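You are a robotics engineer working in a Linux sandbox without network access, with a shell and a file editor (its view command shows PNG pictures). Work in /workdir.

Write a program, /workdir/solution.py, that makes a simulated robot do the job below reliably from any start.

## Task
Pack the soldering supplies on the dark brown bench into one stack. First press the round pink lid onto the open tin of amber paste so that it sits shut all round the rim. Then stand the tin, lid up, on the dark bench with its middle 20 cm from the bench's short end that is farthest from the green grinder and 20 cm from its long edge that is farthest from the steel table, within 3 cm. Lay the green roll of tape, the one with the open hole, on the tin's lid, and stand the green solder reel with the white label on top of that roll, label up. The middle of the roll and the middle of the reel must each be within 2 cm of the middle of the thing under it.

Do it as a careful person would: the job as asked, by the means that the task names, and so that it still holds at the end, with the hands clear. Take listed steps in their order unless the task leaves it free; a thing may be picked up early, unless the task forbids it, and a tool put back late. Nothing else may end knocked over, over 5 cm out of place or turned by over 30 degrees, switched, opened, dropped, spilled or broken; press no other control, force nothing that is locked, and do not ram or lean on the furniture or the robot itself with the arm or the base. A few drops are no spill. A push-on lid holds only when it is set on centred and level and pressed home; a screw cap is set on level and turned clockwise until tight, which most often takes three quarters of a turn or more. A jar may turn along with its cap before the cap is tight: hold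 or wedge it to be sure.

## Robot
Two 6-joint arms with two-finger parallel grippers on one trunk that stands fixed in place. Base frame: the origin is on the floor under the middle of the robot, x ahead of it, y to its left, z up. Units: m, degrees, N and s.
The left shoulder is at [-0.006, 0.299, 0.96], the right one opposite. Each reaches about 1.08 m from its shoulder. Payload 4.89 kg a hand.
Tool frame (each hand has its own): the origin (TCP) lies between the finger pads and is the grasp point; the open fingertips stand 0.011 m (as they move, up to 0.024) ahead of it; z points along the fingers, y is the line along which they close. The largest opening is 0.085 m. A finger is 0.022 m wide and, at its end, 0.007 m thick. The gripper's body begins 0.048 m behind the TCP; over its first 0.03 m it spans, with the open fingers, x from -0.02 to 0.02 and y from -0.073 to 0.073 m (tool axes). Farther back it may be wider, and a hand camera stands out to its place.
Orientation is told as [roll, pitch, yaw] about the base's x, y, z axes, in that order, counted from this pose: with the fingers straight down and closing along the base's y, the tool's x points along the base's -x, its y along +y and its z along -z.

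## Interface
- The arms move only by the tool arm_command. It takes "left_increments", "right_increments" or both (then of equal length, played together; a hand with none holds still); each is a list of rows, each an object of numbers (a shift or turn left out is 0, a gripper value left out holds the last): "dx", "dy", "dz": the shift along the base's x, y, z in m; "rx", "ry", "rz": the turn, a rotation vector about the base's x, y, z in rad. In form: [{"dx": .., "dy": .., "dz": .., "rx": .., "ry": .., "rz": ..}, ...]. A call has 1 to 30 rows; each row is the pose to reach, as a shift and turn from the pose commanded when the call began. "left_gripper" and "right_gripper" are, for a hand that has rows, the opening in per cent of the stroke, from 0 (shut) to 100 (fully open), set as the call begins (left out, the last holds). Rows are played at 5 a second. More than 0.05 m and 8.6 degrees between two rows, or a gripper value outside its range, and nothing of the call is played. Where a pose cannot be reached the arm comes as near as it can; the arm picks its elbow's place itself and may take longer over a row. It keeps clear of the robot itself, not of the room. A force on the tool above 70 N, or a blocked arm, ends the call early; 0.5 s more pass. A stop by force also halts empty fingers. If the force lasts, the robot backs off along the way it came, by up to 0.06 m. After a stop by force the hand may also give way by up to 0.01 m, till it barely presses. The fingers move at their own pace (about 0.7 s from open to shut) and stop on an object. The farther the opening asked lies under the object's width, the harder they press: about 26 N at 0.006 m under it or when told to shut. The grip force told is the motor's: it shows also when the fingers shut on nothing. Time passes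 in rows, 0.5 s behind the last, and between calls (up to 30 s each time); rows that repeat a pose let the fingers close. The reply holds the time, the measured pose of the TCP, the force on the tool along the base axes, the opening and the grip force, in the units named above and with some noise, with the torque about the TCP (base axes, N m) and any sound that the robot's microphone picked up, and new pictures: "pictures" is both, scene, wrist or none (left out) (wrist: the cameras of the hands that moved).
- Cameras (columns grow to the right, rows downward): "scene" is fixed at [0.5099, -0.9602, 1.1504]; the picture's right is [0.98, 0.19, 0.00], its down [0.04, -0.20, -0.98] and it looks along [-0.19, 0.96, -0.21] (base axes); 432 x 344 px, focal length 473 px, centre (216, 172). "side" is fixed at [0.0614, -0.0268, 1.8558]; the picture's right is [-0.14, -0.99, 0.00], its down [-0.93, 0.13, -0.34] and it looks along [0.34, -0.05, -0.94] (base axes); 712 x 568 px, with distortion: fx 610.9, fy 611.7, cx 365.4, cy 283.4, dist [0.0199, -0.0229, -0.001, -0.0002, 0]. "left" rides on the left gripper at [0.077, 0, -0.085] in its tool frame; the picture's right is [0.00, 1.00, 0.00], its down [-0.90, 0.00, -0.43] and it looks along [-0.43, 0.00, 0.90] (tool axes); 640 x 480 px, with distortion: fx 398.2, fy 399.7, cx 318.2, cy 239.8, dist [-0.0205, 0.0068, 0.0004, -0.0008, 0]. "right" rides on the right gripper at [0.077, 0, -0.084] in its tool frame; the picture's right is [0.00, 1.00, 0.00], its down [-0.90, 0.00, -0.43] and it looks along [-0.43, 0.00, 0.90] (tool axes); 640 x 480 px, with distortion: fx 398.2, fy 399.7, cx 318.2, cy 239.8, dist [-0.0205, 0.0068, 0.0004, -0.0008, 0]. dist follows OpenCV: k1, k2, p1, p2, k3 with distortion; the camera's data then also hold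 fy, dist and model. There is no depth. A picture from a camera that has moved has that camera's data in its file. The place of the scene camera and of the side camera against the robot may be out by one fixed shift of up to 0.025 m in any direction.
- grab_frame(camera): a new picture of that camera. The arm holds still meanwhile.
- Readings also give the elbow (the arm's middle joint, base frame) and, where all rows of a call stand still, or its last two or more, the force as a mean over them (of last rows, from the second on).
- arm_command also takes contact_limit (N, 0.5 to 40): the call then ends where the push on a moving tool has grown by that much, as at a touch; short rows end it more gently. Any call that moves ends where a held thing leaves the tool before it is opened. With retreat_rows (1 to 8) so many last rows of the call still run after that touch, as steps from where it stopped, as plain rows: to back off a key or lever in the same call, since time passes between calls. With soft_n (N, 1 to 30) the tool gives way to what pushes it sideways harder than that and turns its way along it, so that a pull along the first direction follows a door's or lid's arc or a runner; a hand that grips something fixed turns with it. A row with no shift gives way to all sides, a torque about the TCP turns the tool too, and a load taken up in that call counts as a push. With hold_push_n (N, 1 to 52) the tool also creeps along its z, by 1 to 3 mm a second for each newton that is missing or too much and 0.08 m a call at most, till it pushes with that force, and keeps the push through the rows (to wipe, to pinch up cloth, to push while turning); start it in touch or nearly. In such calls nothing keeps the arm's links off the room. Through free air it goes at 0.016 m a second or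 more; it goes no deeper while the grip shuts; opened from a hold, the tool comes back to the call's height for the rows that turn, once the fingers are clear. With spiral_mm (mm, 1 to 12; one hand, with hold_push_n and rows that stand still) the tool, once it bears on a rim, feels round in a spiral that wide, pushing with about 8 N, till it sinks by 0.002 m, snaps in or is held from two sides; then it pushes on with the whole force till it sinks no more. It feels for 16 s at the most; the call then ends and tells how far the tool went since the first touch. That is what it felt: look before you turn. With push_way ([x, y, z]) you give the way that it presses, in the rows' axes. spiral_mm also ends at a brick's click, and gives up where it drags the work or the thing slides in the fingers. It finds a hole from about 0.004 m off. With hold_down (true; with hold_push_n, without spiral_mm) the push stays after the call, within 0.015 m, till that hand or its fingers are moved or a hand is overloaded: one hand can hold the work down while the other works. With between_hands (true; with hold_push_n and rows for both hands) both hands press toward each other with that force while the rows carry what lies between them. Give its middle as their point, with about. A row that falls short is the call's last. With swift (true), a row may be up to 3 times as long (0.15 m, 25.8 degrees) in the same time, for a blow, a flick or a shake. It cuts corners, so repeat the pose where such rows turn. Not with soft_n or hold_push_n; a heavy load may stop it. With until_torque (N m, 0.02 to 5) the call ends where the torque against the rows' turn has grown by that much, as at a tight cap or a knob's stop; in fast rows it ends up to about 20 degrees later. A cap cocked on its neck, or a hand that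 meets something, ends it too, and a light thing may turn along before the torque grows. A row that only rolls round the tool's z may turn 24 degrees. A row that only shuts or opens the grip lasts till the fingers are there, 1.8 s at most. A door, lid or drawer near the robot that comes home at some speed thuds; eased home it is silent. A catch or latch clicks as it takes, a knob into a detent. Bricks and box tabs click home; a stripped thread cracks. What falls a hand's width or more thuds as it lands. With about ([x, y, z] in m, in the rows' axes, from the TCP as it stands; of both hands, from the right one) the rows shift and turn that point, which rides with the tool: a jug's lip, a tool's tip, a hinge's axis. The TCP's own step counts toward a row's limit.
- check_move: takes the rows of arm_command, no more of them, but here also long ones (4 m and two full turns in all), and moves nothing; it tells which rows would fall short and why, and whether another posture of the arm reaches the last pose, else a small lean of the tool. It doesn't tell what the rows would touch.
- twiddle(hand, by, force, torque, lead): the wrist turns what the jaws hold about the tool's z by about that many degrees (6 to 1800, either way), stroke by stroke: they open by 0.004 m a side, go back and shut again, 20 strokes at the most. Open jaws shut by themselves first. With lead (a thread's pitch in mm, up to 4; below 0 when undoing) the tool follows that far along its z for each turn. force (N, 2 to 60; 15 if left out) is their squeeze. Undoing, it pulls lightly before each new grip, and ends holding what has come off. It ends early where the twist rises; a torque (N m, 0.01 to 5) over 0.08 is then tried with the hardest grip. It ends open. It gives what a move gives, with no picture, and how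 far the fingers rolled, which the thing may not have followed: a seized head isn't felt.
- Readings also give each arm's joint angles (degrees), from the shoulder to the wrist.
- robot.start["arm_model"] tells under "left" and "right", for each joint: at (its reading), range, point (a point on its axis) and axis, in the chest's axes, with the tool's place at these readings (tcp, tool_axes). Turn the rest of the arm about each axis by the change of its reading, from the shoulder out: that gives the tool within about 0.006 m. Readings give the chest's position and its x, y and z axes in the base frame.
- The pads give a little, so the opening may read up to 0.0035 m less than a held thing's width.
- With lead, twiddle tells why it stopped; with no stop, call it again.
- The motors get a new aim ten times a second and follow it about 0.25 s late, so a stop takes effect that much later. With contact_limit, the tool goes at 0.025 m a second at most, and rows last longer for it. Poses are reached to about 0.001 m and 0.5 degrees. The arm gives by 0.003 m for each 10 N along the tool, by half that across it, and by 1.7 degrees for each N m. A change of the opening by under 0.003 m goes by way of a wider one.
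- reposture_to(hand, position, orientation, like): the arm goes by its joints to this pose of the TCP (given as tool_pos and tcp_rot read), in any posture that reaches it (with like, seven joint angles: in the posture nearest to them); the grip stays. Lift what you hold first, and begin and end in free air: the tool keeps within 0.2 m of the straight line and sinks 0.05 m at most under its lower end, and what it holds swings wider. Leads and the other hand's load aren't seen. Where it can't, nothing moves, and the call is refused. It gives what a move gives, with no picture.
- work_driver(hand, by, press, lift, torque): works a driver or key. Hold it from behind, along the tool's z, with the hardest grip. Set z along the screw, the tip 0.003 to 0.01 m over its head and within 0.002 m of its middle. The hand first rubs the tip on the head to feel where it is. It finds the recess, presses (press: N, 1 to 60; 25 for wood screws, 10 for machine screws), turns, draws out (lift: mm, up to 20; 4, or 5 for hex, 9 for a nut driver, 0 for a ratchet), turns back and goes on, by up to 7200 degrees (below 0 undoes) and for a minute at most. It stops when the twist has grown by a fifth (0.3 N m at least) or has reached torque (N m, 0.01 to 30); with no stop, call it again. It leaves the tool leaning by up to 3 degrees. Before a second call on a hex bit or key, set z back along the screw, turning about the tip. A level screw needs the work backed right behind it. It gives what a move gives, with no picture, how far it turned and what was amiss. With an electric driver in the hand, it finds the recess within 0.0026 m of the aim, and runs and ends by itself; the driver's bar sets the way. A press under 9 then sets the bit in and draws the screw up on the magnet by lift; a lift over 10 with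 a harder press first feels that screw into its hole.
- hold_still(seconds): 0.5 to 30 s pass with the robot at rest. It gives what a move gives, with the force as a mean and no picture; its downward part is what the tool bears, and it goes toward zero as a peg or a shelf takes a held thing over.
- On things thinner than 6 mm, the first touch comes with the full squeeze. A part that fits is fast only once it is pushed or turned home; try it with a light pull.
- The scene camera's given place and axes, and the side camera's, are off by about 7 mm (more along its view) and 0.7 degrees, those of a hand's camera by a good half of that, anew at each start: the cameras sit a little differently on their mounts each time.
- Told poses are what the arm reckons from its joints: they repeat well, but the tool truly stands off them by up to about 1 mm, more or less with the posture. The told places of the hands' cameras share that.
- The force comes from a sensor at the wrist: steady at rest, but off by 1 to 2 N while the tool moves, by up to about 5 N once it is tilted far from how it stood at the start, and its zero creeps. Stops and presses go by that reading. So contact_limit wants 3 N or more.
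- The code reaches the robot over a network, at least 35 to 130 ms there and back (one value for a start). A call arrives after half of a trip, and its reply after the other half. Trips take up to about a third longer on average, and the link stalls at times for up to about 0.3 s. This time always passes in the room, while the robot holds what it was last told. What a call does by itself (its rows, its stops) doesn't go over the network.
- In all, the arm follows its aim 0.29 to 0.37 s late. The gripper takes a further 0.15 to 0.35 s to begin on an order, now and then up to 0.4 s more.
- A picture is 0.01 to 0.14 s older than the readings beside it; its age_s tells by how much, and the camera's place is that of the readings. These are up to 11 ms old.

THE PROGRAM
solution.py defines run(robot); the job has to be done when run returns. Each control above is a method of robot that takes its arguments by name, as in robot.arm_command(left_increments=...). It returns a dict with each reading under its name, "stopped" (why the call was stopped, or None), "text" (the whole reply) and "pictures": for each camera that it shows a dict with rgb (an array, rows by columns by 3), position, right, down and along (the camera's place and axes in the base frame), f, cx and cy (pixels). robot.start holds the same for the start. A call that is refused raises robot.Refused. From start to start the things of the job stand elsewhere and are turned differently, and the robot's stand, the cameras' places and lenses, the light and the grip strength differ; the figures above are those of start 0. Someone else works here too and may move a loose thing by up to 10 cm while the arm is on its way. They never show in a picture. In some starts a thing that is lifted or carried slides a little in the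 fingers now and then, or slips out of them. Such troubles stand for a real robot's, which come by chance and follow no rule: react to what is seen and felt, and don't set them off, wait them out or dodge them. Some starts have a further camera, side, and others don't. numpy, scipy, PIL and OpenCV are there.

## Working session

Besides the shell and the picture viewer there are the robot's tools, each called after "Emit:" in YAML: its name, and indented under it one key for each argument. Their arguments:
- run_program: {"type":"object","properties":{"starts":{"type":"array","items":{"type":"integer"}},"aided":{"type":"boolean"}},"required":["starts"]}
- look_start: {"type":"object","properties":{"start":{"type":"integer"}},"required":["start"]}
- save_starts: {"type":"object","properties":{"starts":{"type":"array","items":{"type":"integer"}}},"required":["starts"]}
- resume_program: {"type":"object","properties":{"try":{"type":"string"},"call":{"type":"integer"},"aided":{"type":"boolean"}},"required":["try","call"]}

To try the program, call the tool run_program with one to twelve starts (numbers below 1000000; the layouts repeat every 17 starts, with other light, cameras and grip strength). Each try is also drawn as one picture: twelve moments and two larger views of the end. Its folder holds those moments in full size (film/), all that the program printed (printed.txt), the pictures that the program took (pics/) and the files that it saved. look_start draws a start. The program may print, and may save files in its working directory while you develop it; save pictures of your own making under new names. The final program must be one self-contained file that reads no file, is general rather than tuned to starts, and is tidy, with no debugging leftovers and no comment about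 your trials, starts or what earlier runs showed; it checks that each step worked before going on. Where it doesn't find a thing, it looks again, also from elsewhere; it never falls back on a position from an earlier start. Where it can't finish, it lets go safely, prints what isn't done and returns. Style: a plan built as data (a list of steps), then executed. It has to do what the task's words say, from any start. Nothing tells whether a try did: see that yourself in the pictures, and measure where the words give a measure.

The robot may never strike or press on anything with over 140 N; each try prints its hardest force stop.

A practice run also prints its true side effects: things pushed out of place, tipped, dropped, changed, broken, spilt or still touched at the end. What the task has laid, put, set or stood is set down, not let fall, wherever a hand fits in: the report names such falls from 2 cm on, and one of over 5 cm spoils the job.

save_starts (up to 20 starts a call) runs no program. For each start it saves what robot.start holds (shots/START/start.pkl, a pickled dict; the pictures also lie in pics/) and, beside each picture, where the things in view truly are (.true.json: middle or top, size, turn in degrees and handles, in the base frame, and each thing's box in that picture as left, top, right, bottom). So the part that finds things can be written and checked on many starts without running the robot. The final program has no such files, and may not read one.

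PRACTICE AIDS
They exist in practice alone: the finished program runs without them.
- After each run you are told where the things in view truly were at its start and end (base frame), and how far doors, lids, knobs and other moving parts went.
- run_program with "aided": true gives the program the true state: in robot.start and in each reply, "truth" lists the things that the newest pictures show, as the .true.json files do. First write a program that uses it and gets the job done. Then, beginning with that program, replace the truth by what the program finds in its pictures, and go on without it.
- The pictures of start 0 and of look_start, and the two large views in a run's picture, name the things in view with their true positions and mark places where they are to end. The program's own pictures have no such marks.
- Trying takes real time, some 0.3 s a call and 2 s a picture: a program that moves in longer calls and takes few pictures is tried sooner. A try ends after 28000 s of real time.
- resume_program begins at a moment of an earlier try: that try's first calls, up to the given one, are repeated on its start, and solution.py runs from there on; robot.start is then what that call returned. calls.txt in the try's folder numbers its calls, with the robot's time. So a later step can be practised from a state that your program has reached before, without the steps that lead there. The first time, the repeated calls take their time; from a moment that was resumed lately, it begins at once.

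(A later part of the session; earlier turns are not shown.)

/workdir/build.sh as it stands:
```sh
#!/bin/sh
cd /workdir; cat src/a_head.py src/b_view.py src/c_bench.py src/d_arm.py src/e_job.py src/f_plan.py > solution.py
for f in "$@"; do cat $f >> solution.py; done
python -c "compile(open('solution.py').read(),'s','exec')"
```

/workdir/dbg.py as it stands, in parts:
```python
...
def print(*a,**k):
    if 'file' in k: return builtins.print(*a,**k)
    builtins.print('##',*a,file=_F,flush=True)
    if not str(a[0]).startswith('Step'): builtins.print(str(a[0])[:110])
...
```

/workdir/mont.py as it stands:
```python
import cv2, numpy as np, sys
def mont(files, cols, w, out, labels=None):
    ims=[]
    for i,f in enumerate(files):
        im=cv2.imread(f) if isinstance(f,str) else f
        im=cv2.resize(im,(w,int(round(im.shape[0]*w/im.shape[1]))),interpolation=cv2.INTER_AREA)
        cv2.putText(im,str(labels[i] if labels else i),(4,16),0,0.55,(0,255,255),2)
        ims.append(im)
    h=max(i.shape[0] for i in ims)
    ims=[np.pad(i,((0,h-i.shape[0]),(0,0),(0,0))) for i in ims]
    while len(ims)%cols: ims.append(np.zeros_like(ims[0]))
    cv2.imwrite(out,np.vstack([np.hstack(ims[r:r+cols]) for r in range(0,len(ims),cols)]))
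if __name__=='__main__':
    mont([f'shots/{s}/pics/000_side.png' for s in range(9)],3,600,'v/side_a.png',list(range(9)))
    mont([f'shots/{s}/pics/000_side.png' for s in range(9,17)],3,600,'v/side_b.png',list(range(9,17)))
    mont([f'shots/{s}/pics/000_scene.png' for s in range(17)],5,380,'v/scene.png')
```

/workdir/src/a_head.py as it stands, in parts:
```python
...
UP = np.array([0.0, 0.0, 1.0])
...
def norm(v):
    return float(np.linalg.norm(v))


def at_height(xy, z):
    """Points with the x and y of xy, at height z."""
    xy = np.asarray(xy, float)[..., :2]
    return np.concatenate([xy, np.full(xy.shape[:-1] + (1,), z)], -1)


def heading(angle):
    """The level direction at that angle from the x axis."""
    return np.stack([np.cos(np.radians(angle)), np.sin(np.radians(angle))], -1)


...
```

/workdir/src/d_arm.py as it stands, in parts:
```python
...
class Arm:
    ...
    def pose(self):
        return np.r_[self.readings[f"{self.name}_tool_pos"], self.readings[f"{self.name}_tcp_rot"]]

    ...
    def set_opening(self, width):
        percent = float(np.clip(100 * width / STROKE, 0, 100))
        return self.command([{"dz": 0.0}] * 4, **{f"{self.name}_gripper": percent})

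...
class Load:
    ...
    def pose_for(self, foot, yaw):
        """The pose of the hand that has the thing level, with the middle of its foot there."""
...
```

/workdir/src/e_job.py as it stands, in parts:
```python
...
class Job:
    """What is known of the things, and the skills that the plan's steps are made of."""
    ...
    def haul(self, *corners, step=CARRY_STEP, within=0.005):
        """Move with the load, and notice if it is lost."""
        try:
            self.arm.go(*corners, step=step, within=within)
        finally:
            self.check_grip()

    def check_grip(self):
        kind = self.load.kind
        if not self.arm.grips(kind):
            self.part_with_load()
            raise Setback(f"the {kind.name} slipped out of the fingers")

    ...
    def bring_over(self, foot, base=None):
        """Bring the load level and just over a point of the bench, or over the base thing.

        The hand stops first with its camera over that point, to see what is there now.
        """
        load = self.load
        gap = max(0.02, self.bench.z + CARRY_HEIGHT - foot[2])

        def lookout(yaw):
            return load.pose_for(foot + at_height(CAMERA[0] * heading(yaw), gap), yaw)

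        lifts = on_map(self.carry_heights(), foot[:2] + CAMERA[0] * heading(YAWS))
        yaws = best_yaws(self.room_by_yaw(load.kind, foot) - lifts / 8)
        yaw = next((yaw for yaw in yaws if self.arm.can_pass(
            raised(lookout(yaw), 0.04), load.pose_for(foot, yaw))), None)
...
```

```bash
cd /workdir; grep -n -B14 -A14 'not between' runs/013_start0/trace.txt | cut -c1-210; echo; grep -B5 -A9 'slipped' runs/013_start14/trace.txt | grep -v '^  pic' | cut -c1-210; grep -h 'route\|snap' runs/013_*/trace.txt | cut -c1-170 | uniq | head -70
```

```text
183-locate ['tape']
184-    t 175.2 8 {} [0.4337, -0.1485, 1.012, 0.5, 24.9, 0.1] F [-1.9, -0.3, -0.1] w 0.0847 0.1  
185-  pic 33 right [0.434, -0.148, 1.012, 0.5, 24.9, 0.1]
186-   saw {'tape': ([402.1, -148.3, 883.3], 0, [0.1, -0.3, 0.3])} bench 0.8407 0.8
187-pick_up ['reel']
188-    t 178.2 4 {'right_gripper': 84.70588235294119} [0.4339, -0.1483, 1.012, 0.3, 24.9, 0.0] F [-1.1, -1.2, -0.5] w 0.0721 0.1  
189-    t 181.5 13 {} [0.4434, 0.1787, 0.9663, 0.1, 0.0, -85.1] F [0.2, -1.1, 0.9] w 0.0721 0.1  
190-  pic 34 right [0.443, 0.179, 0.966, 0.1, 0.0, -85.1]
191-   saw {'reel': ([442.7, 179.5, 872.6], 0, [-0.3, 0.5, 0.6])} bench 0.8407 0.9
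192-    t 184.0 4 {} [0.443, 0.1797, 0.8966, 0.0, 0.1, -85.0] F [0.9, -0.3, 0.5] w 0.0721 0.1  
193-straddle ['reel', 0.8666]
194-    t 185.9 6 {'contact_limit': 4.0} [0.443, 0.1801, 0.8747, 0.1, 0.2, -85.0] F [0.8, -0.7, 0.5] w 0.0721 0.0  
195-    t 188.4 9 {'contact_limit': 4.0} [0.4429, 0.18, 0.8671, 0.1, 0.2, -85.0] F [-0.1, -1.0, 1.0] w 0.0721 0.0  
196-  pic 35 right [0.443, 0.18, 0.867, 0.1, 0.2, -85.0]
197:## Setback: the reel is not between the fingers
198-recover []
199-let_go []
200-    t 190.3 5 {} [0.4431, 0.18, 0.8862, 0.1, 0.2, -85.0] F [0.7, -0.7, 0.0] w 0.0721 0.0  
201-    t 191.6 3 {} [0.4431, 0.1798, 0.9668, 0.1, 0.2, -85.0] F [0.3, -0.5, 0.0] w 0.0721 0.0  
202-    t 193.5 4 {'right_gripper': 99.99999999999999} [0.443, 0.1798, 0.967, 0.1, 0.2, -85.0] F [-0.3, 0.0, 0.4] w 0.0847 0.1  
203-## Step: stand the reel on the tape
204-locate ['reel']
205-    t 197.2 13 {} [0.4743, 0.1789, 1.0108, 0.0, 24.9, 0.3] F [-0.9, -0.9, -0.1] w 0.0847 0.0  
206-  pic 36 right [0.474, 0.179, 1.011, 0.0, 24.9, 0.3]
207-   saw {'reel': ([371.4, 233.6, 872.9], 0, [1.3, -0.4, 0.9])} bench 0.8407 0.9
208-locate ['tape']
209-    t 200.6 8 {} [0.434, -0.1483, 1.0114, 0.1, 24.9, 0.0] F [-1.0, -0.4, -0.4] w 0.0847 0.1  
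210-  pic 37 right [0.434, -0.148, 1.011, 0.1, 24.9, 0.0]
211-   saw {'tape': ([402.6, -148.2, 883.7], 0, [0.6, -0.2, 0.7])} bench 0.8407 0.9

    t 60.7 4 {} [0.5007, 0.0446, 0.864, 0.0, 0.0, -0.3] F [0.3, -0.4, -0.4] w 0.0796 16.4  
   load [-1.1, -0.0, 9.8] [0.1, -0.0]
bring_over [[0.6469, -0.0715, 0.8592], 'open tin']
   route foot heights [40, 40, 40, 40, 40, 40, 40, 40, 40, 40, 40, 40]
    t 64.5 13 {} [0.5817, 0.0203, 0.8936, 0.2, 0.3, 21.1] F [-1.0, -0.1, 0.0] w 0.0716 0.1 stopped in row 9 (right hand): the held thing left the tool; 
## Setback: the lid slipped out of the fingers
recover []
let_go []
    t 66.3 5 {} [0.58, 0.0204, 0.913, 0.2, 0.4, 20.4] F [0.6, -0.1, -0.9] w 0.0716 0.0  
    t 67.7 3 {} [0.5801, 0.0204, 0.993, 0.2, 0.4, 20.4] F [0.4, 0.0, -0.1] w 0.0716 0.1  
    t 69.7 4 {'right_gripper': 99.99999999999999} [0.5801, 0.0204, 0.9931, 0.2, 0.4, 20.4] F [0.3, -0.1, -0.1] w 0.0853 0.0  
## Step: press the lid onto the tin
locate ['lid']
    t 72.1 5 {} [0.6141, 0.0205, 1.01, -0.1, 24.6, 0.0] F [-0.8, 0.8, 0.8] w 0.0853 0.0  
--
    t 159.3 4 {} [0.6453, -0.0712, 0.8732, 0.2, -0.1, 0.0] F [0.1, -0.3, -1.1] w 0.0788 12.3  
   load [-1.4, -0.0, -0.8] [0.1, 0.1]
bring_over [[0.599, -0.0506, 0.8395]]
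   route foot heights [40, 40, 40, 40]
    t 162.8 5 {} [0.6742, -0.0506, 0.9034, 0.1, -0.1, 0.0] F [-0.1, -0.7, 0.1] w 0.0688 0.0 stopped in row 5 (right hand): the held thing left the tool; 
## Setback: the shut tin slipped out of the fingers
recover []
let_go []
    t 164.6 5 {} [0.6741, -0.0504, 0.9229, 0.1, 0.0, 0.0] F [0.4, -0.1, -0.5] w 0.0712 0.0  
    t 166.0 3 {} [0.6743, -0.0504, 1.0033, 0.1, -0.1, 0.0] F [0.5, -0.7, -0.7] w 0.0712 0.0  
    t 168.4 4 {'right_gripper': 99.99999999999999} [0.6742, -0.0504, 1.0032, 0.1, -0.1, -0.1] F [0.4, -0.7, -0.5] w 0.0853 0.0  
## Step: stand the tin on its spot
locate ['shut tin']
    t 170.5 4 {} [0.7069, -0.0508, 1.0097, -0.2, 24.9, 0.0] F [-0.4, -0.3, 0.3] w 0.0853 0.1  
--
    t 225.2 4 {} [0.5119, -0.1724, 0.8744, 0.0, 0.0, 0.4] F [0.1, 0.2, -0.8] w 0.0604 14.7  
   load [-0.7, 0.0, 3.3] [-0.0, -0.0]
bring_over [[0.5982, -0.0504, 0.8655], 'shut tin']
   route foot heights [40, 40, 40, 40, 40, 40, 40, 40, 40, 40, 43, 46]
    t 229.1 13 {} [0.5679, -0.1292, 0.9025, -0.3, 0.3, 0.0] F [-0.2, 0.4, 0.2] w 0.0528 0.0 stopped in row 8 (right hand): the held thing left the tool; 
## Setback: the tape slipped out of the fingers
recover []
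let_go []
    t 230.8 5 {} [0.5674, -0.1304, 0.9223, -0.4, 0.4, -0.1] F [0.3, -0.3, 0.2] w 0.0528 0.0  
    t 232.2 3 {} [0.5672, -0.1307, 1.0025, -0.3, 0.3, -0.1] F [0.4, -0.4, -0.5] w 0.0528 0.1  
    t 234.4 4 {'right_gripper': 99.99999999999999} [0.5672, -0.1307, 1.0025, -0.3, 0.4, -0.1] F [0.2, 0.2, -0.7] w 0.0853 0.1  
## Step: lay the tape on the lid
locate ['tape']
    t 236.6 4 {} [0.6007, -0.1293, 1.0102, 0.1, 24.7, 0.2] F [-0.9, 0.3, 0.5] w 0.0853 0.0  
   route foot heights [40, 40, 40, 40, 40, 40, 40, 40, 40, 40, 40, 40, 40, 40, 40, 40]
   route foot heights [40, 40, 40, 40, 40]
    t 81.6 17 {'contact_limit': 20} [0.4228, -0.2288, 0.873, 0.0, -0.3, 0.0] F [-2.0, -0.3, 16.1] w 0.0794 25.2  ['heard: snap']
   route foot heights [40, 40, 40, 40, 40, 40, 40]
   route foot heights [40, 40, 40, 40, 40]
   route foot heights [40, 40, 40, 40, 40, 40, 40, 40, 40, 40, 40, 41, 43, 46]
   route foot heights [46, 45, 44, 43, 43]
   route foot heights [40, 40, 40, 40, 40, 40, 40, 40, 40, 40, 40, 40, 41, 43, 46, 48, 51, 53, 56, 58, 61, 63]
   route foot heights [60, 61, 61, 62, 63]
   route foot heights [40, 40, 40, 40, 40, 40, 40, 40, 40, 40, 40, 40]
   route foot heights [40, 40, 40, 40, 40, 40, 40, 40, 40, 40, 40, 40, 40]
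   route foot heights [40, 40, 40, 40, 40]
    t 130.8 22 {'contact_limit': 25} [0.6459, -0.0708, 0.8874, 0.0, -0.5, -0.3] F [-1.0, -1.1, 20.5] w 0.0 11.0  ['heard: snap']
   route foot heights [40, 40, 40, 40]
   route foot heights [40, 40, 40, 40, 40]
   route foot heights [40, 40, 40, 40, 40, 40, 40, 40, 40, 40, 43, 46]
   route foot heights [40, 40, 40, 40, 40, 40, 40, 40, 40, 43, 46]
   route foot heights [47, 46, 45, 45, 44]
   route foot heights [40, 40, 40, 40, 40, 40, 40, 40, 52, 52, 52, 56, 60, 64]
   route foot heights [63, 63, 64, 64, 64]
   route foot heights [40, 40, 40, 40, 40, 40, 40, 40, 40, 40, 40, 40, 40, 40, 40, 40, 40, 40, 40, 41]
   route foot heights [40, 40, 40, 40, 41]
    t 86.1 17 {'contact_limit': 20} [0.5676, -0.1941, 0.8724, -0.6, -0.2, -89.7] F [-4.1, -0.9, 15.3] w 0.0796 22.0  ['heard: snap']
   route foot heights [40, 40, 40, 40, 40]
   route foot heights [40, 40, 40, 40, 40, 40, 40, 40, 40, 40, 43]
   route foot heights [43, 43, 44, 45, 46]
   route foot heights [40, 40, 40, 40, 40, 40, 40, 51, 51, 51, 52, 56, 60, 63]
   route foot heights [63, 64, 64, 64, 64]
   route foot heights [40, 40, 40, 40, 40, 40, 40, 40, 40, 40]
   route foot heights [40, 40, 40, 41, 42]
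    t 78.4 17 {'contact_limit': 20} [0.3792, -0.0495, 0.8731, -0.3, 0.0, 45.1] F [-2.5, -3.6, 18.6] w 0.0796 39.5  ['heard: snap']
   route foot heights [40, 40, 40, 40, 40, 40, 40, 40, 40]
   route foot heights [40, 40, 40, 40, 40]
   route foot heights [40, 40, 40, 40, 40, 40, 40, 40, 40, 40, 40, 40, 42, 44]
   route foot heights [44, 44, 43, 43, 43]
   route foot heights [40, 40, 40, 40, 40, 40, 40, 40, 40, 40, 40, 41, 43, 46, 54, 54, 54, 56, 58, 61, 63, 66]
   route foot heights [66, 66, 65, 65, 65]
   route foot heights [40, 40, 40, 40, 40, 40, 40, 40, 40, 40, 40, 40, 40, 41]
   route foot heights [40, 40, 40, 41, 41]
    t 73.9 17 {'contact_limit': 20} [0.4344, 0.0616, 0.8732, -0.2, -0.4, 0.0] F [-2.1, -2.6, 17.2] w 0.0791 27.4  ['heard: snap']
   route foot heights [40, 40, 40, 40, 40, 40, 40, 40, 40, 40, 40, 40]
   route foot heights [40, 40, 40, 40, 40]
   route foot heights [40, 40, 40, 40, 40, 40, 40, 40, 40, 43, 46]
   route foot heights [46, 46, 45, 45, 44]
   route foot heights [40, 40, 40, 40, 40, 40, 40, 51, 51, 51, 51, 52, 56, 60, 63]
   route foot heights [64, 64, 64, 64, 64]
   route foot heights [40, 40, 40, 40, 40, 40, 42]
   route foot heights [40, 40, 41, 41, 41]
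    t 75.3 17 {'contact_limit': 20} [0.2652, -0.1187, 0.874, 0.4, -0.5, 20.3] F [-0.1, 0.1, 2.2] w 0.0796 34.1 stopped in row 17 (right hand): the force on the tool chang
   route foot heights [40, 40, 40, 40, 40, 40, 40, 40, 40, 40, 40, 40]
   route foot heights [40, 40, 40, 40, 40]
   route foot heights [40, 40, 40, 40, 40, 40, 45]
   route foot heights [45, 45, 44, 44, 44]
   route foot heights [78, 78, 78, 78, 40, 40, 40, 40, 40, 40, 40, 42, 45, 47, 52, 53, 56, 58, 61, 64]
   route foot heights [64, 64, 64, 64, 64, 64]
```

```bash
cd /workdir; sed -i 's/gap = max(0.02, self.bench.z + CARRY_HEIGHT - foot\[2\])/gap = max(0.012, self.bench.z + CARRY_HEIGHT - foot[2])/' src/e_job.py
cat > inj.py <<'EOF'


# ======== fault injection, development only
_TINS={1:(0.509,-0.321),2:(0.568,-0.196),3:(0.399,0.019),4:(0.38,-0.049),5:(0.435,0.061),6:(0.551,-0.248),7:(0.442,-0.14),8:(0.391,-0.144),0:(0.423,-0.229),9:(0.266,-0.118),12:(0.429,-0.154),14:(0.646,-0.071)}
_Q={}
_bo=Job.bring_over
def bring_over(self,foot,base=None):
    if not _Q:
        c=_TR['flux tin']['centre']; s=min(_TINS,key=lambda s:norm(np.array(_TINS[s])-c[:2])); _Q.update({'s':s,**_SCEN.get(s,{})})
    foot=_bo(self,foot,base); load=self.load; q=_Q.get(load.kind.name)
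    if q and base:
        how,r,a=q.pop(0); off=at_height(r*0.001*heading(a),0); yaw=self.arm.pose[5]
        print('inject',load.kind.name,how,r,a) if False else print(f'inject {load.kind.name} {how} {r} {a}')
        if how=='off': self.haul(load.pose_for(foot+off+0.006*UP,yaw),step=0.01,within=0.0004)
        else:
            self.haul(load.pose_for(foot+off+0.014*UP,yaw),step=0.01); self.arm.set_opening(0.085); self.check_grip()
    return foot
Job.bring_over=bring_over
EOF
cat > scen.py <<'EOF'
_SCEN={1:{'lid':[('off',2.5,0),('off',2.0,0),('off',1.5,0),('off',1.0,0)],'tape':[('drop',48,180)]},
 3:{'lid':[('off',2.5,90),('off',2.0,90),('off',1.5,90),('off',1.0,90)],'reel':[('drop',38,0)]},
 6:{'lid':[('drop',50,180),('drop',20,90)],'tape':[('drop',60,90)],'reel':[('drop',55,0)]},
 7:{'lid':[('off',45,150),('drop',65,180)],'reel':[('drop',20,0),('drop',80,0)]}}
EOF
./build.sh dbg.py inj.py scen.py
```

```text
(no output)
```

Emit:
run_program:
  starts: [1,3,6,7]
  aided: true

```text
start 1: the program ran to its end; ended at 301 s after 248 calls; force stops 0; side effects: none; picture: runs/014_start1/film.png
truly, at the start (base frame, m): flux tin middle [0.509, -0.321, 0.85], turned 73.0 degrees; side bench top [0.4, -0.07, 0.84], turned 90.0 degrees; insulating tape middle [0.382, -0.323, 0.849], turned 175.0 degrees; flux tin lid middle [0.3, -0.105, 0.842], turned 90.0 degrees; solder reel middle [0.468, 0.129, 0.856], turned 90.0 degrees; power supply plug middle [0.67, -0.2, 0.88], turned -180.0 degrees; power supply cord middle [0.587, 0.177, 0.852]; tape measure middle [0.3, 0.075, 0.873], turned 90.0 degrees; soldering station plug middle [0.81, -0.2, 0.88], turned -180.0 degrees
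truly, at the end (base frame, m): flux tin middle [0.401, -0.199, 0.85], turned 73.0 degrees; side bench top [0.4, -0.07, 0.84], turned 90.0 degrees; insulating tape middle [0.402, -0.199, 0.873], turned 166.0 degrees; flux tin lid middle [0.401, -0.199, 0.862], turned 80.0 degrees; solder reel middle [0.39, -0.198, 0.899], turned 175.0 degrees
inject lid off 2.5 0
inject tape drop 48 180
Setback: the tape slipped out of the fingers
Setback: the tape hangs askew in the fingers
The stack is done.

start 3: the program ran to its end; ended at 537 s after 590 calls; force stops 0; side effects: solder reel tipped; picture: runs/014_start3/film.png
truly, at the start (base frame, m): flux tin middle [0.399, 0.019, 0.85], turned 96.0 degrees; side bench top [0.4, -0.02, 0.84], turned 90.0 degrees; insulating tape middle [0.255, -0.031, 0.849], turned -14.0 degrees; flux tin lid middle [0.3, 0.087, 0.842], turned 90.0 degrees; solder reel middle [0.448, 0.208, 0.856], turned 90.0 degrees; power supply plug middle [0.67, -0.15, 0.88], turned -180.0 degrees; soldering station plug middle [0.81, -0.15, 0.88], turned 180.0 degrees; power supply cord middle [0.587, 0.227, 0.852]; grinder plug middle [0.95, -0.15, 0.88], turned -180.0 degrees; tape measure middle [0.3, 0.267, 0.873], turned 90.0 degrees; soldering station cord middle [0.802, 0.378, 0.854]
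truly, at the end (base frame, m): flux tin middle [0.399, -0.152, 0.85], turned 27.0 degrees; side bench top [0.4, -0.02, 0.84], turned 90.0 degrees; insulating tape middle [0.401, -0.151, 0.873], turned -14.0 degrees; flux tin lid middle [0.401, -0.15, 0.862], turned -9.0 degrees; solder reel middle [0.471, -0.153, 0.884], turned 91.0 degrees
inject lid off 2.5 90
Setback: the lid did not snap shut
Setback: the open tin is not where it was
inject reel drop 38 0
Setback: the reel slipped out of the fingers
Setback: the reel is nowhere to be seen
Setback: the reel is nowhere to be seen
Setback: the reel is nowhere to be seen
Setback: the reel is nowhere to be seen
Setback: the reel is nowhere to be seen
Setback: the reel is nowhere to be seen
Setback: the reel is nowhere to be seen
Setback: the reel is nowhere to be seen
Setback: the reel is nowhere to be seen
Not done: stand the reel on the tape

start 6: the program ran to its end; ended at 598 s after 491 calls; force stops 0; side effects: none; picture: runs/014_start6/film.png
truly, at the start (base frame, m): flux tin middle [0.551, -0.248, 0.85], turned 1.0 degrees; side bench top [0.45, -0.07, 0.84], turned 90.0 degrees; insulating tape middle [0.356, -0.276, 0.849], turned 14.0 degrees; flux tin lid middle [0.35, -0.091, 0.842], turned 90.0 degrees; solder reel middle [0.494, 0.071, 0.856], turned 90.0 degrees; tape measure middle [0.35, 0.089, 0.873], turned 90.0 degrees; power supply cord middle [0.637, 0.177, 0.852]; power supply plug middle [0.72, -0.2, 0.88], turned -180.0 degrees
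truly, at the end (base frame, m): flux tin middle [0.444, -0.201, 0.85], turned 1.0 degrees; side bench top [0.45, -0.07, 0.84], turned 90.0 degrees; insulating tape middle [0.443, -0.201, 0.873], turned 124.0 degrees; flux tin lid middle [0.444, -0.201, 0.862], turned 71.0 degrees; solder reel middle [0.496, -0.199, 0.875], turned 172.0 degrees
inject lid drop 50 180
Setback: the lid slipped out of the fingers
Setback: the lid cannot be made out in the fingers
inject lid drop 20 90
Setback: the lid slipped out of the fingers
Setback: the open tin is not where it was
inject tape drop 60 90
Setback: the tape slipped out of the fingers
inject reel drop 55 0
Setback: the reel slipped out of the fingers
Setback: the reel is not where it was
Setback: the reel is not where it was
Setback: the reel is not between the fingers
Setback: the reel is not where it was
Setback: the reel is not between the fingers
Setback: the reel is not where it was
Setback: the reel is not where it was
Setback: the reel is not where it was
Setback: the reel is not between the fingers
Not done: stand the reel on the tape

start 7: the program ran to its end; ended at 790 s after 744 calls; force stops 0; side effects: solder reel tipped; solder reel was dropped, not set down; picture: runs/014_start7/film.png
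truly, at the start (base frame, m): flux tin middle [0.442, -0.14, 0.85], turned 46.0 degrees; side bench top [0.4, -0.02, 0.84], turned 90.0 degrees; insulating tape middle [0.453, -0.261, 0.849], turned 145.0 degrees; flux tin lid middle [0.3, 0.012, 0.842], turned 90.0 degrees; solder reel middle [0.307, -0.084, 0.856], turned 90.0 degrees; power supply cord middle [0.587, 0.227, 0.852]; power supply plug middle [0.67, -0.15, 0.88], turned -180.0 degrees; tape measure middle [0.3, 0.192, 0.873], turned 90.0 degrees; soldering station plug middle [0.81, -0.15, 0.88], turned -180.0 degrees; soldering station cord middle [0.802, 0.378, 0.854]
truly, at the end (base frame, m): flux tin middle [0.396, -0.15, 0.85], turned 141.0 degrees; side bench top [0.4, -0.02, 0.84], turned 90.0 degrees; insulating tape middle [0.392, -0.15, 0.873], turned -45.0 degrees; flux tin lid middle [0.396, -0.15, 0.862], turned 42.0 degrees; solder reel middle [0.528, -0.154, 0.855], turned -4.0 degrees
inject lid off 45 150
Setback: the lid did not snap shut
Setback: the fingers met something on the way down to the lid
Setback: the lid cannot be made out in the fingers
inject lid drop 65 180
Setback: the lid slipped out of the fingers
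Setback: the reel is not between the fingers
Setback: the reel slipped out of the fingers
Setback: the reel is not where it was
Setback: the reel hangs askew in the fingers
Setback: the shut tin is not where it was
inject reel drop 20 0
Setback: the reel slipped out of the fingers
Setback: the reel is nowhere to be seen
Setback: the reel is nowhere to be seen
Setback: the reel is nowhere to be seen
Setback: the reel is nowhere to be seen
Setback: the reel is nowhere to be seen
Setback: the reel is nowhere to be seen
Not done: stand the reel on the tape
```

```bash
cd /workdir; cat > pics.py <<'EOF'
import pickle,sys,cv2,numpy as np
from mont import mont
def load(run): 
    L=pickle.load(open(f'runs/{run}/log.pkl','rb'))
    for l in L: l['pic']['rgb']=cv2.imdecode(l['pic']['rgb'],1)
    return L
if __name__=='__main__':
    ims=[];lab=[]
    for a in sys.argv[2:]:
        run,idx=a.split(':'); L=load(run)
        for i in idx.split(','): ims.append(L[int(i)]['pic']['rgb'][...,::-1].copy()); lab.append(f'{run[4:]}:{i}')
    c=int(sys.argv[1]); mont(ims,c,min(640,1800//c),'v/p.png',lab)
EOF
awk '/Step: stand the reel/{f=1} f' runs/014_start7/trace.txt | grep -v '^    t .*[0-9]  $' | grep -v cannot | cut -c1-200 | head -130; grep -A8 'inject reel' runs/014_start3/trace.txt | grep pic;  grep -A14 'inject reel' runs/014_start[36]/trace.txt | grep pic
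```

```text
## Step: stand the reel on the tape
locate ['reel']
  pic 53 right [0.338, -0.1, 1.009, -0.1, 25.3, 0.3]
   saw {'tape': ([399.1, -148.9, 882.9], 0, [0.1, 0.1, -0.1]), 'reel': ([306.6, -99.6, 872.4], 0, [-0.4, 0.4, 0.4])} bench 0.8391 0.8
locate ['tape']
  pic 54 right [0.431, -0.149, 1.009, 0.5, 25.1, -0.1]
   saw {'tape': ([399.2, -149.1, 882.6], 0, [0.2, -0.1, -0.4]), 'reel': ([307.3, -100.2, 871.7], 0, [0.3, -0.2, -0.3])} bench 0.8391 0.8
pick_up ['reel']
  pic 55 right [0.308, -0.1, 0.966, -0.3, 0.0, -75.1]
   saw {'reel': ([306.6, -99.4, 871.7], 0, [-0.4, 0.6, -0.3])} bench 0.8391 0.9
straddle ['reel', 0.8657]
  pic 56 right [0.306, -0.1, 0.866, 0.0, 0.0, -75.0]
## Setback: the reel is not between the fingers
recover []
let_go []
## Step: stand the reel on the tape
locate ['reel']
  pic 57 right [0.338, -0.099, 1.009, 0.0, 25.1, 0.2]
   saw {'tape': ([399.2, -149.0, 882.6], 0, [0.2, 0.0, -0.4]), 'reel': ([277.2, -168.7, 872.0], 0, [-0.4, 0.2, 0.0])} bench 0.8391 0.7
locate ['tape']
  pic 58 right [0.431, -0.149, 1.01, 0.1, 25.0, 0.1]
   saw {'tape': ([398.7, -149.0, 882.7], 0, [-0.3, 0.0, -0.3]), 'reel': ([277.1, -169.2, 871.3], 0, [-0.5, -0.3, -0.7])} bench 0.8391 0.9
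pick_up ['reel']
  pic 59 right [0.277, -0.17, 0.966, 0.3, 0.0, -80.2]
   saw {'tape': ([399.4, -149.2, 882.7], 0, [0.4, -0.2, -0.3]), 'reel': ([276.9, -169.1, 871.2], 0, [-0.7, -0.1, -0.8])} bench 0.8391 0.6
straddle ['reel', 0.8652]
  pic 60 right [0.277, -0.168, 0.866, -0.2, -0.1, -80.1]
   load [-0.9, -0.0, -5.3] [0.0, -0.2]
bring_over [[0.3994, -0.1492, 0.8827], 'tape']
   route foot heights [40, 52, 52, 52, 52, 52, 78, 78, 78, 78, 78, 78, 78]
    t 383.5 16 {} [0.4114, -0.1557, 0.945, -0.2, 0.1, -26.0] F [-0.9, 0.2, 0.6] w 0.0467 0.1 stopped in row 14 (right hand): the held thing left the tool 
## Setback: the reel slipped out of the fingers
recover []
let_go []
## Step: stand the reel on the tape
locate ['reel']
  pic 61 right [0.443, -0.156, 1.009, 0.2, 24.9, 0.3]
   saw {'tape': ([435.3, -131.3, 882.6], 0, [-0.7, -0.3, -0.4]), 'reel': ([369.8, -162.1, 917.4], 0, [8.5, 0.7, 19.4])} bench 0.8391 1.0
locate ['tape']
  pic 62 right [0.466, -0.131, 1.01, -0.1, 25.1, -0.1]
   saw {'tape': ([435.3, -131.3, 882.7], 0, [-0.7, -0.3, -0.3]), 'reel': ([374.5, -157.0, 918.7], 0, [13.2, 5.7, 20.7])} bench 0.8391 0.9
pick_up ['reel']
  pic 63 right [0.375, -0.157, 1.012, 0.1, 0.0, -50.0]
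   saw {'tape': ([435.2, -131.5, 882.7], 0, [-0.8, -0.5, -0.3]), 'reel': ([353.2, -150.8, 913.4], 0, [-8.0, 12.0, 15.4])} bench 0.8391 1.0
## Setback: the reel is not where it was
recover []
let_go []
## Step: lay the tape on the lid
locate ['tape']
  pic 64 right [0.466, -0.131, 1.01, 0.2, 25.1, 0.1]
   saw {'tape': ([435.3, -131.3, 882.8], 0, [-0.7, -0.3, -0.2]), 'reel': ([374.6, -157.1, 918.7], 0, [13.3, 5.6, 20.7])} bench 0.8391 1.2
set_aside ['reel', [0.3746, -0.1571]]
locate ['reel']
  pic 65 right [0.406, -0.158, 1.01, -0.3, 24.9, -0.3]
   saw {'tape': ([435.6, -131.2, 882.8], 0, [-0.4, -0.2, -0.2]), 'reel': ([357.8, -163.2, 883.4], 0, [-3.4, -0.5, -14.6])} bench 0.8391 0.9
pick_up ['reel']
  pic 66 right [0.358, -0.164, 0.978, -0.1, 0.0, 10.2]
   saw {'tape': ([435.5, -131.1, 882.8], 0, [-0.5, -0.1, -0.2]), 'reel': ([352.1, -164.5, 886.9], 0, [-9.2, -1.8, -11.1])} bench 0.8391 0.7
straddle ['reel', 0.8809]
  pic 67 right [0.352, -0.165, 0.88, 0.3, 0.1, 9.7]
   load [0.7, 0.0, -0.9] [33.5, 10.9]
bring_over [[0.318, -0.07, 0.8391]]
   route foot heights [52, 78, 78, 78, 78, 78, 78, 78, 78]
  pic 68 right [0.382, -0.025, 0.948, 13.1, 35.9, 39.5]
## Setback: the reel hangs askew in the fingers
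recover []
   route foot heights [76, 58, 40, 40, 40, 40, 40]
touch_down [0.8391]
    t 437.5 30 {'contact_limit': 4.0} [0.3812, -0.0267, 0.8747, 13.1, 35.8, 39.5] F [1.3, 0.0, -0.7] w 0.0545 34.2 stopped in row 12 (right hand): the force on the tool change 
let_go []
let_go []
## Step: lay the tape on the lid
locate ['tape']
  pic 69 right [0.467, -0.13, 1.009, 0.3, 25.1, 0.0]
   saw {'tape': ([436.8, -131.5, 882.7], 0, [-0.2, 0.5, -0.3]), 'reel': ([382.5, -26.5, 872.2], 0, [-0.0, -0.1, 0.2])} bench 0.8391 0.8
pick_up ['tape']
  pic 70 right [0.437, -0.132, 0.986, 0.0, -0.2, -54.9]
   saw {'tape': ([436.8, -131.8, 882.7], 0, [-0.2, 0.2, -0.3])} bench 0.8391 1.0
straddle ['tape', 0.8857]
  pic 71 right [0.437, -0.132, 0.886, 0.0, -0.2, -54.8]
   load [-0.0, -0.0, 3.4] [-0.1, 0.0]
bring_over [[0.3985, -0.1485, 0.8628], 'shut tin']
   route foot heights [78, 78, 78, 78, 78, 78, 78, 78, 78, 41, 41, 41, 41, 41, 41, 41, 41, 41, 41, 41, 41, 41, 41, 41, 41, 41]
  pic 72 right [0.366, -0.078, 0.903, -0.3, -0.1, 115.0]
   load [-0.1, -0.0, 3.5] [0.3, 0.1]
   saw {'shut tin': ([422.0, -140.2, 863.8], 0, [0.0, -0.2, -0.2])} bench 0.8391 0.4
## Setback: the shut tin is not where it was
recover []
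   route foot heights [41, 41, 41, 41, 41, 41]
touch_down [0.8391]
    t 484.1 30 {'contact_limit': 4.0} [0.2982, -0.0884, 0.8625, -0.2, -0.1, 115.0] F [-1.1, 0.2, 2.0] w 0.0615 35.3 stopped in row 14 (right hand): the force on the tool change 
let_go []
let_go []
## Step: stand the tin on its spot
locate ['shut tin']
  pic 73 right [0.454, -0.14, 1.01, 0.3, 24.6, 0.3]
   saw {'tape': ([297.6, -88.1, 858.4], 0, [-0.4, 0.9, -0.6]), 'reel': ([382.5, -26.5, 872.0], 0, [-0.1, 0.0, 0.0]), 'shut tin': ([421.9, -140.1, 864.6], 0, [-0.1, -0.1, 0.6])} bench 0.8391 0.5
pick_up ['shut tin']
  pic 74 right [0.421, -0.14, 0.962, -0.1, 0.4, -30.0]
   saw {'reel': ([382.0, -26.0, 870.8], 0, [-0.5, 0.5, -1.2]), 'shut tin': ([421.9, -140.2, 862.9], 0, [-0.1, -0.2, -1.1])} bench 0.8391 0.7
straddle ['shut tin', 0.8599]
  pic 75 right [0.423, -0.14, 0.86, -0.1, -0.2, -29.9]
   load [0.2, -0.0, -2.5] [-0.8, -0.2]
bring_over [[0.399, -0.149, 0.8391]]
   route foot heights [78, 78, 78, 78, 78, 78, 78, 40, 40, 40, 40, 40, 40, 40, 40, 40, 40, 40, 40, 40, 40, 40]
  pic 76 right [0.366, -0.079, 0.901, -0.1, -0.6, 114.6]
   load [-0.9, 0.0, -0.9] [0.5, -0.1]
   saw {} bench 0.8391 0.6
   route foot heights [40, 40, 40, 78, 78]
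  pic 77 right [0.4, -0.15, 0.87, -0.2, 0.2, 115.1]
   load [-0.0, -0.1, -2.0] [-0.5, 0.0]
touch_down [0.8391]
    t 525.5 30 {'contact_limit': 4.0} [0.3984, -0.1494, 0.8606, 0.2, -0.3, 115.1] F [-1.0, 0.6, 1.5] w 0.0792 35.6 stopped in row 9 (right hand): the force on the tool changed 
let_go []
inspect_stack []
  pic 78 right [0.432, -0.149, 1.009, -0.1, 25.1, -0.2]
   saw {'tape': ([298.0, -88.3, 858.6], 0, [0.0, 0.7, -0.4]), 'reel': ([382.7, -27.0, 872.8], 0, [0.1, -0.5, 0.8]), 'shut tin': ([399.0, -149.3, 864.7], 0, [-0.0, 0.7, 0.7])} bench 0.8391 0.4
## Step: lay the tape on the lid
locate ['tape']
  pic 79 right [0.329, -0.088, 1.01, 0.0, 24.6, 0.4]
   saw {'tape': ([298.0, -88.4, 858.9], 0, [0.0, 0.6, -0.1]), 'reel': ([381.7, -26.2, 872.2], 0, [-0.8, 0.3, 0.2]), 'shut tin': ([398.1, -148.8, 863.9], 0, [-0.9, 1.2, -0.1])} bench 0.8391 0.5
locate ['shut tin']
  pic 80 right [0.43, -0.149, 1.01, 0.1, 25.2, 0.0]
   saw {'tape': ([297.6, -88.5, 858.6], 0, [-0.4, 0.5, -0.4]), 'reel': ([382.2, -26.9, 872.2], 0, [-0.4, -0.4, 0.2]), 'shut tin': ([398.5, -149.5, 864.6], 0, [-0.5, 0.5, 0.6])} bench 0.8391 0.5
pick_up ['tape']
  pic 81 right [0.297, -0.089, 0.961, 0.2, 0.0, -0.4]
   saw {'tape': ([298.2, -88.5, 858.5], 0, [0.2, 0.5, -0.5]), 'reel': ([380.9, -26.4, 871.6], 0, [-1.7, 0.1, -0.4]), 'shut tin': ([397.9, -149.0, 862.8], 0, [-1.1, 1.0, -1.2])} bench 0.8391 0.5
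straddle ['tape', 0.8615]
  pic 82 right [0.298, -0.088, 0.862, -0.2, 0.0, 0.1]
   load [0.0, -0.0, 2.8] [-0.1, -0.3]
runs/014_start3/trace.txt-  pic 42 right [0.476, -0.15, 1.01, 0.1, 25.0, -0.1]
runs/014_start3/trace.txt-  pic 43 right [0.475, -0.151, 1.151, 0.2, 24.7, 0.0]
runs/014_start6/trace.txt-  pic 66 right [0.54, -0.202, 1.01, 0.0, 24.9, -0.4]
```

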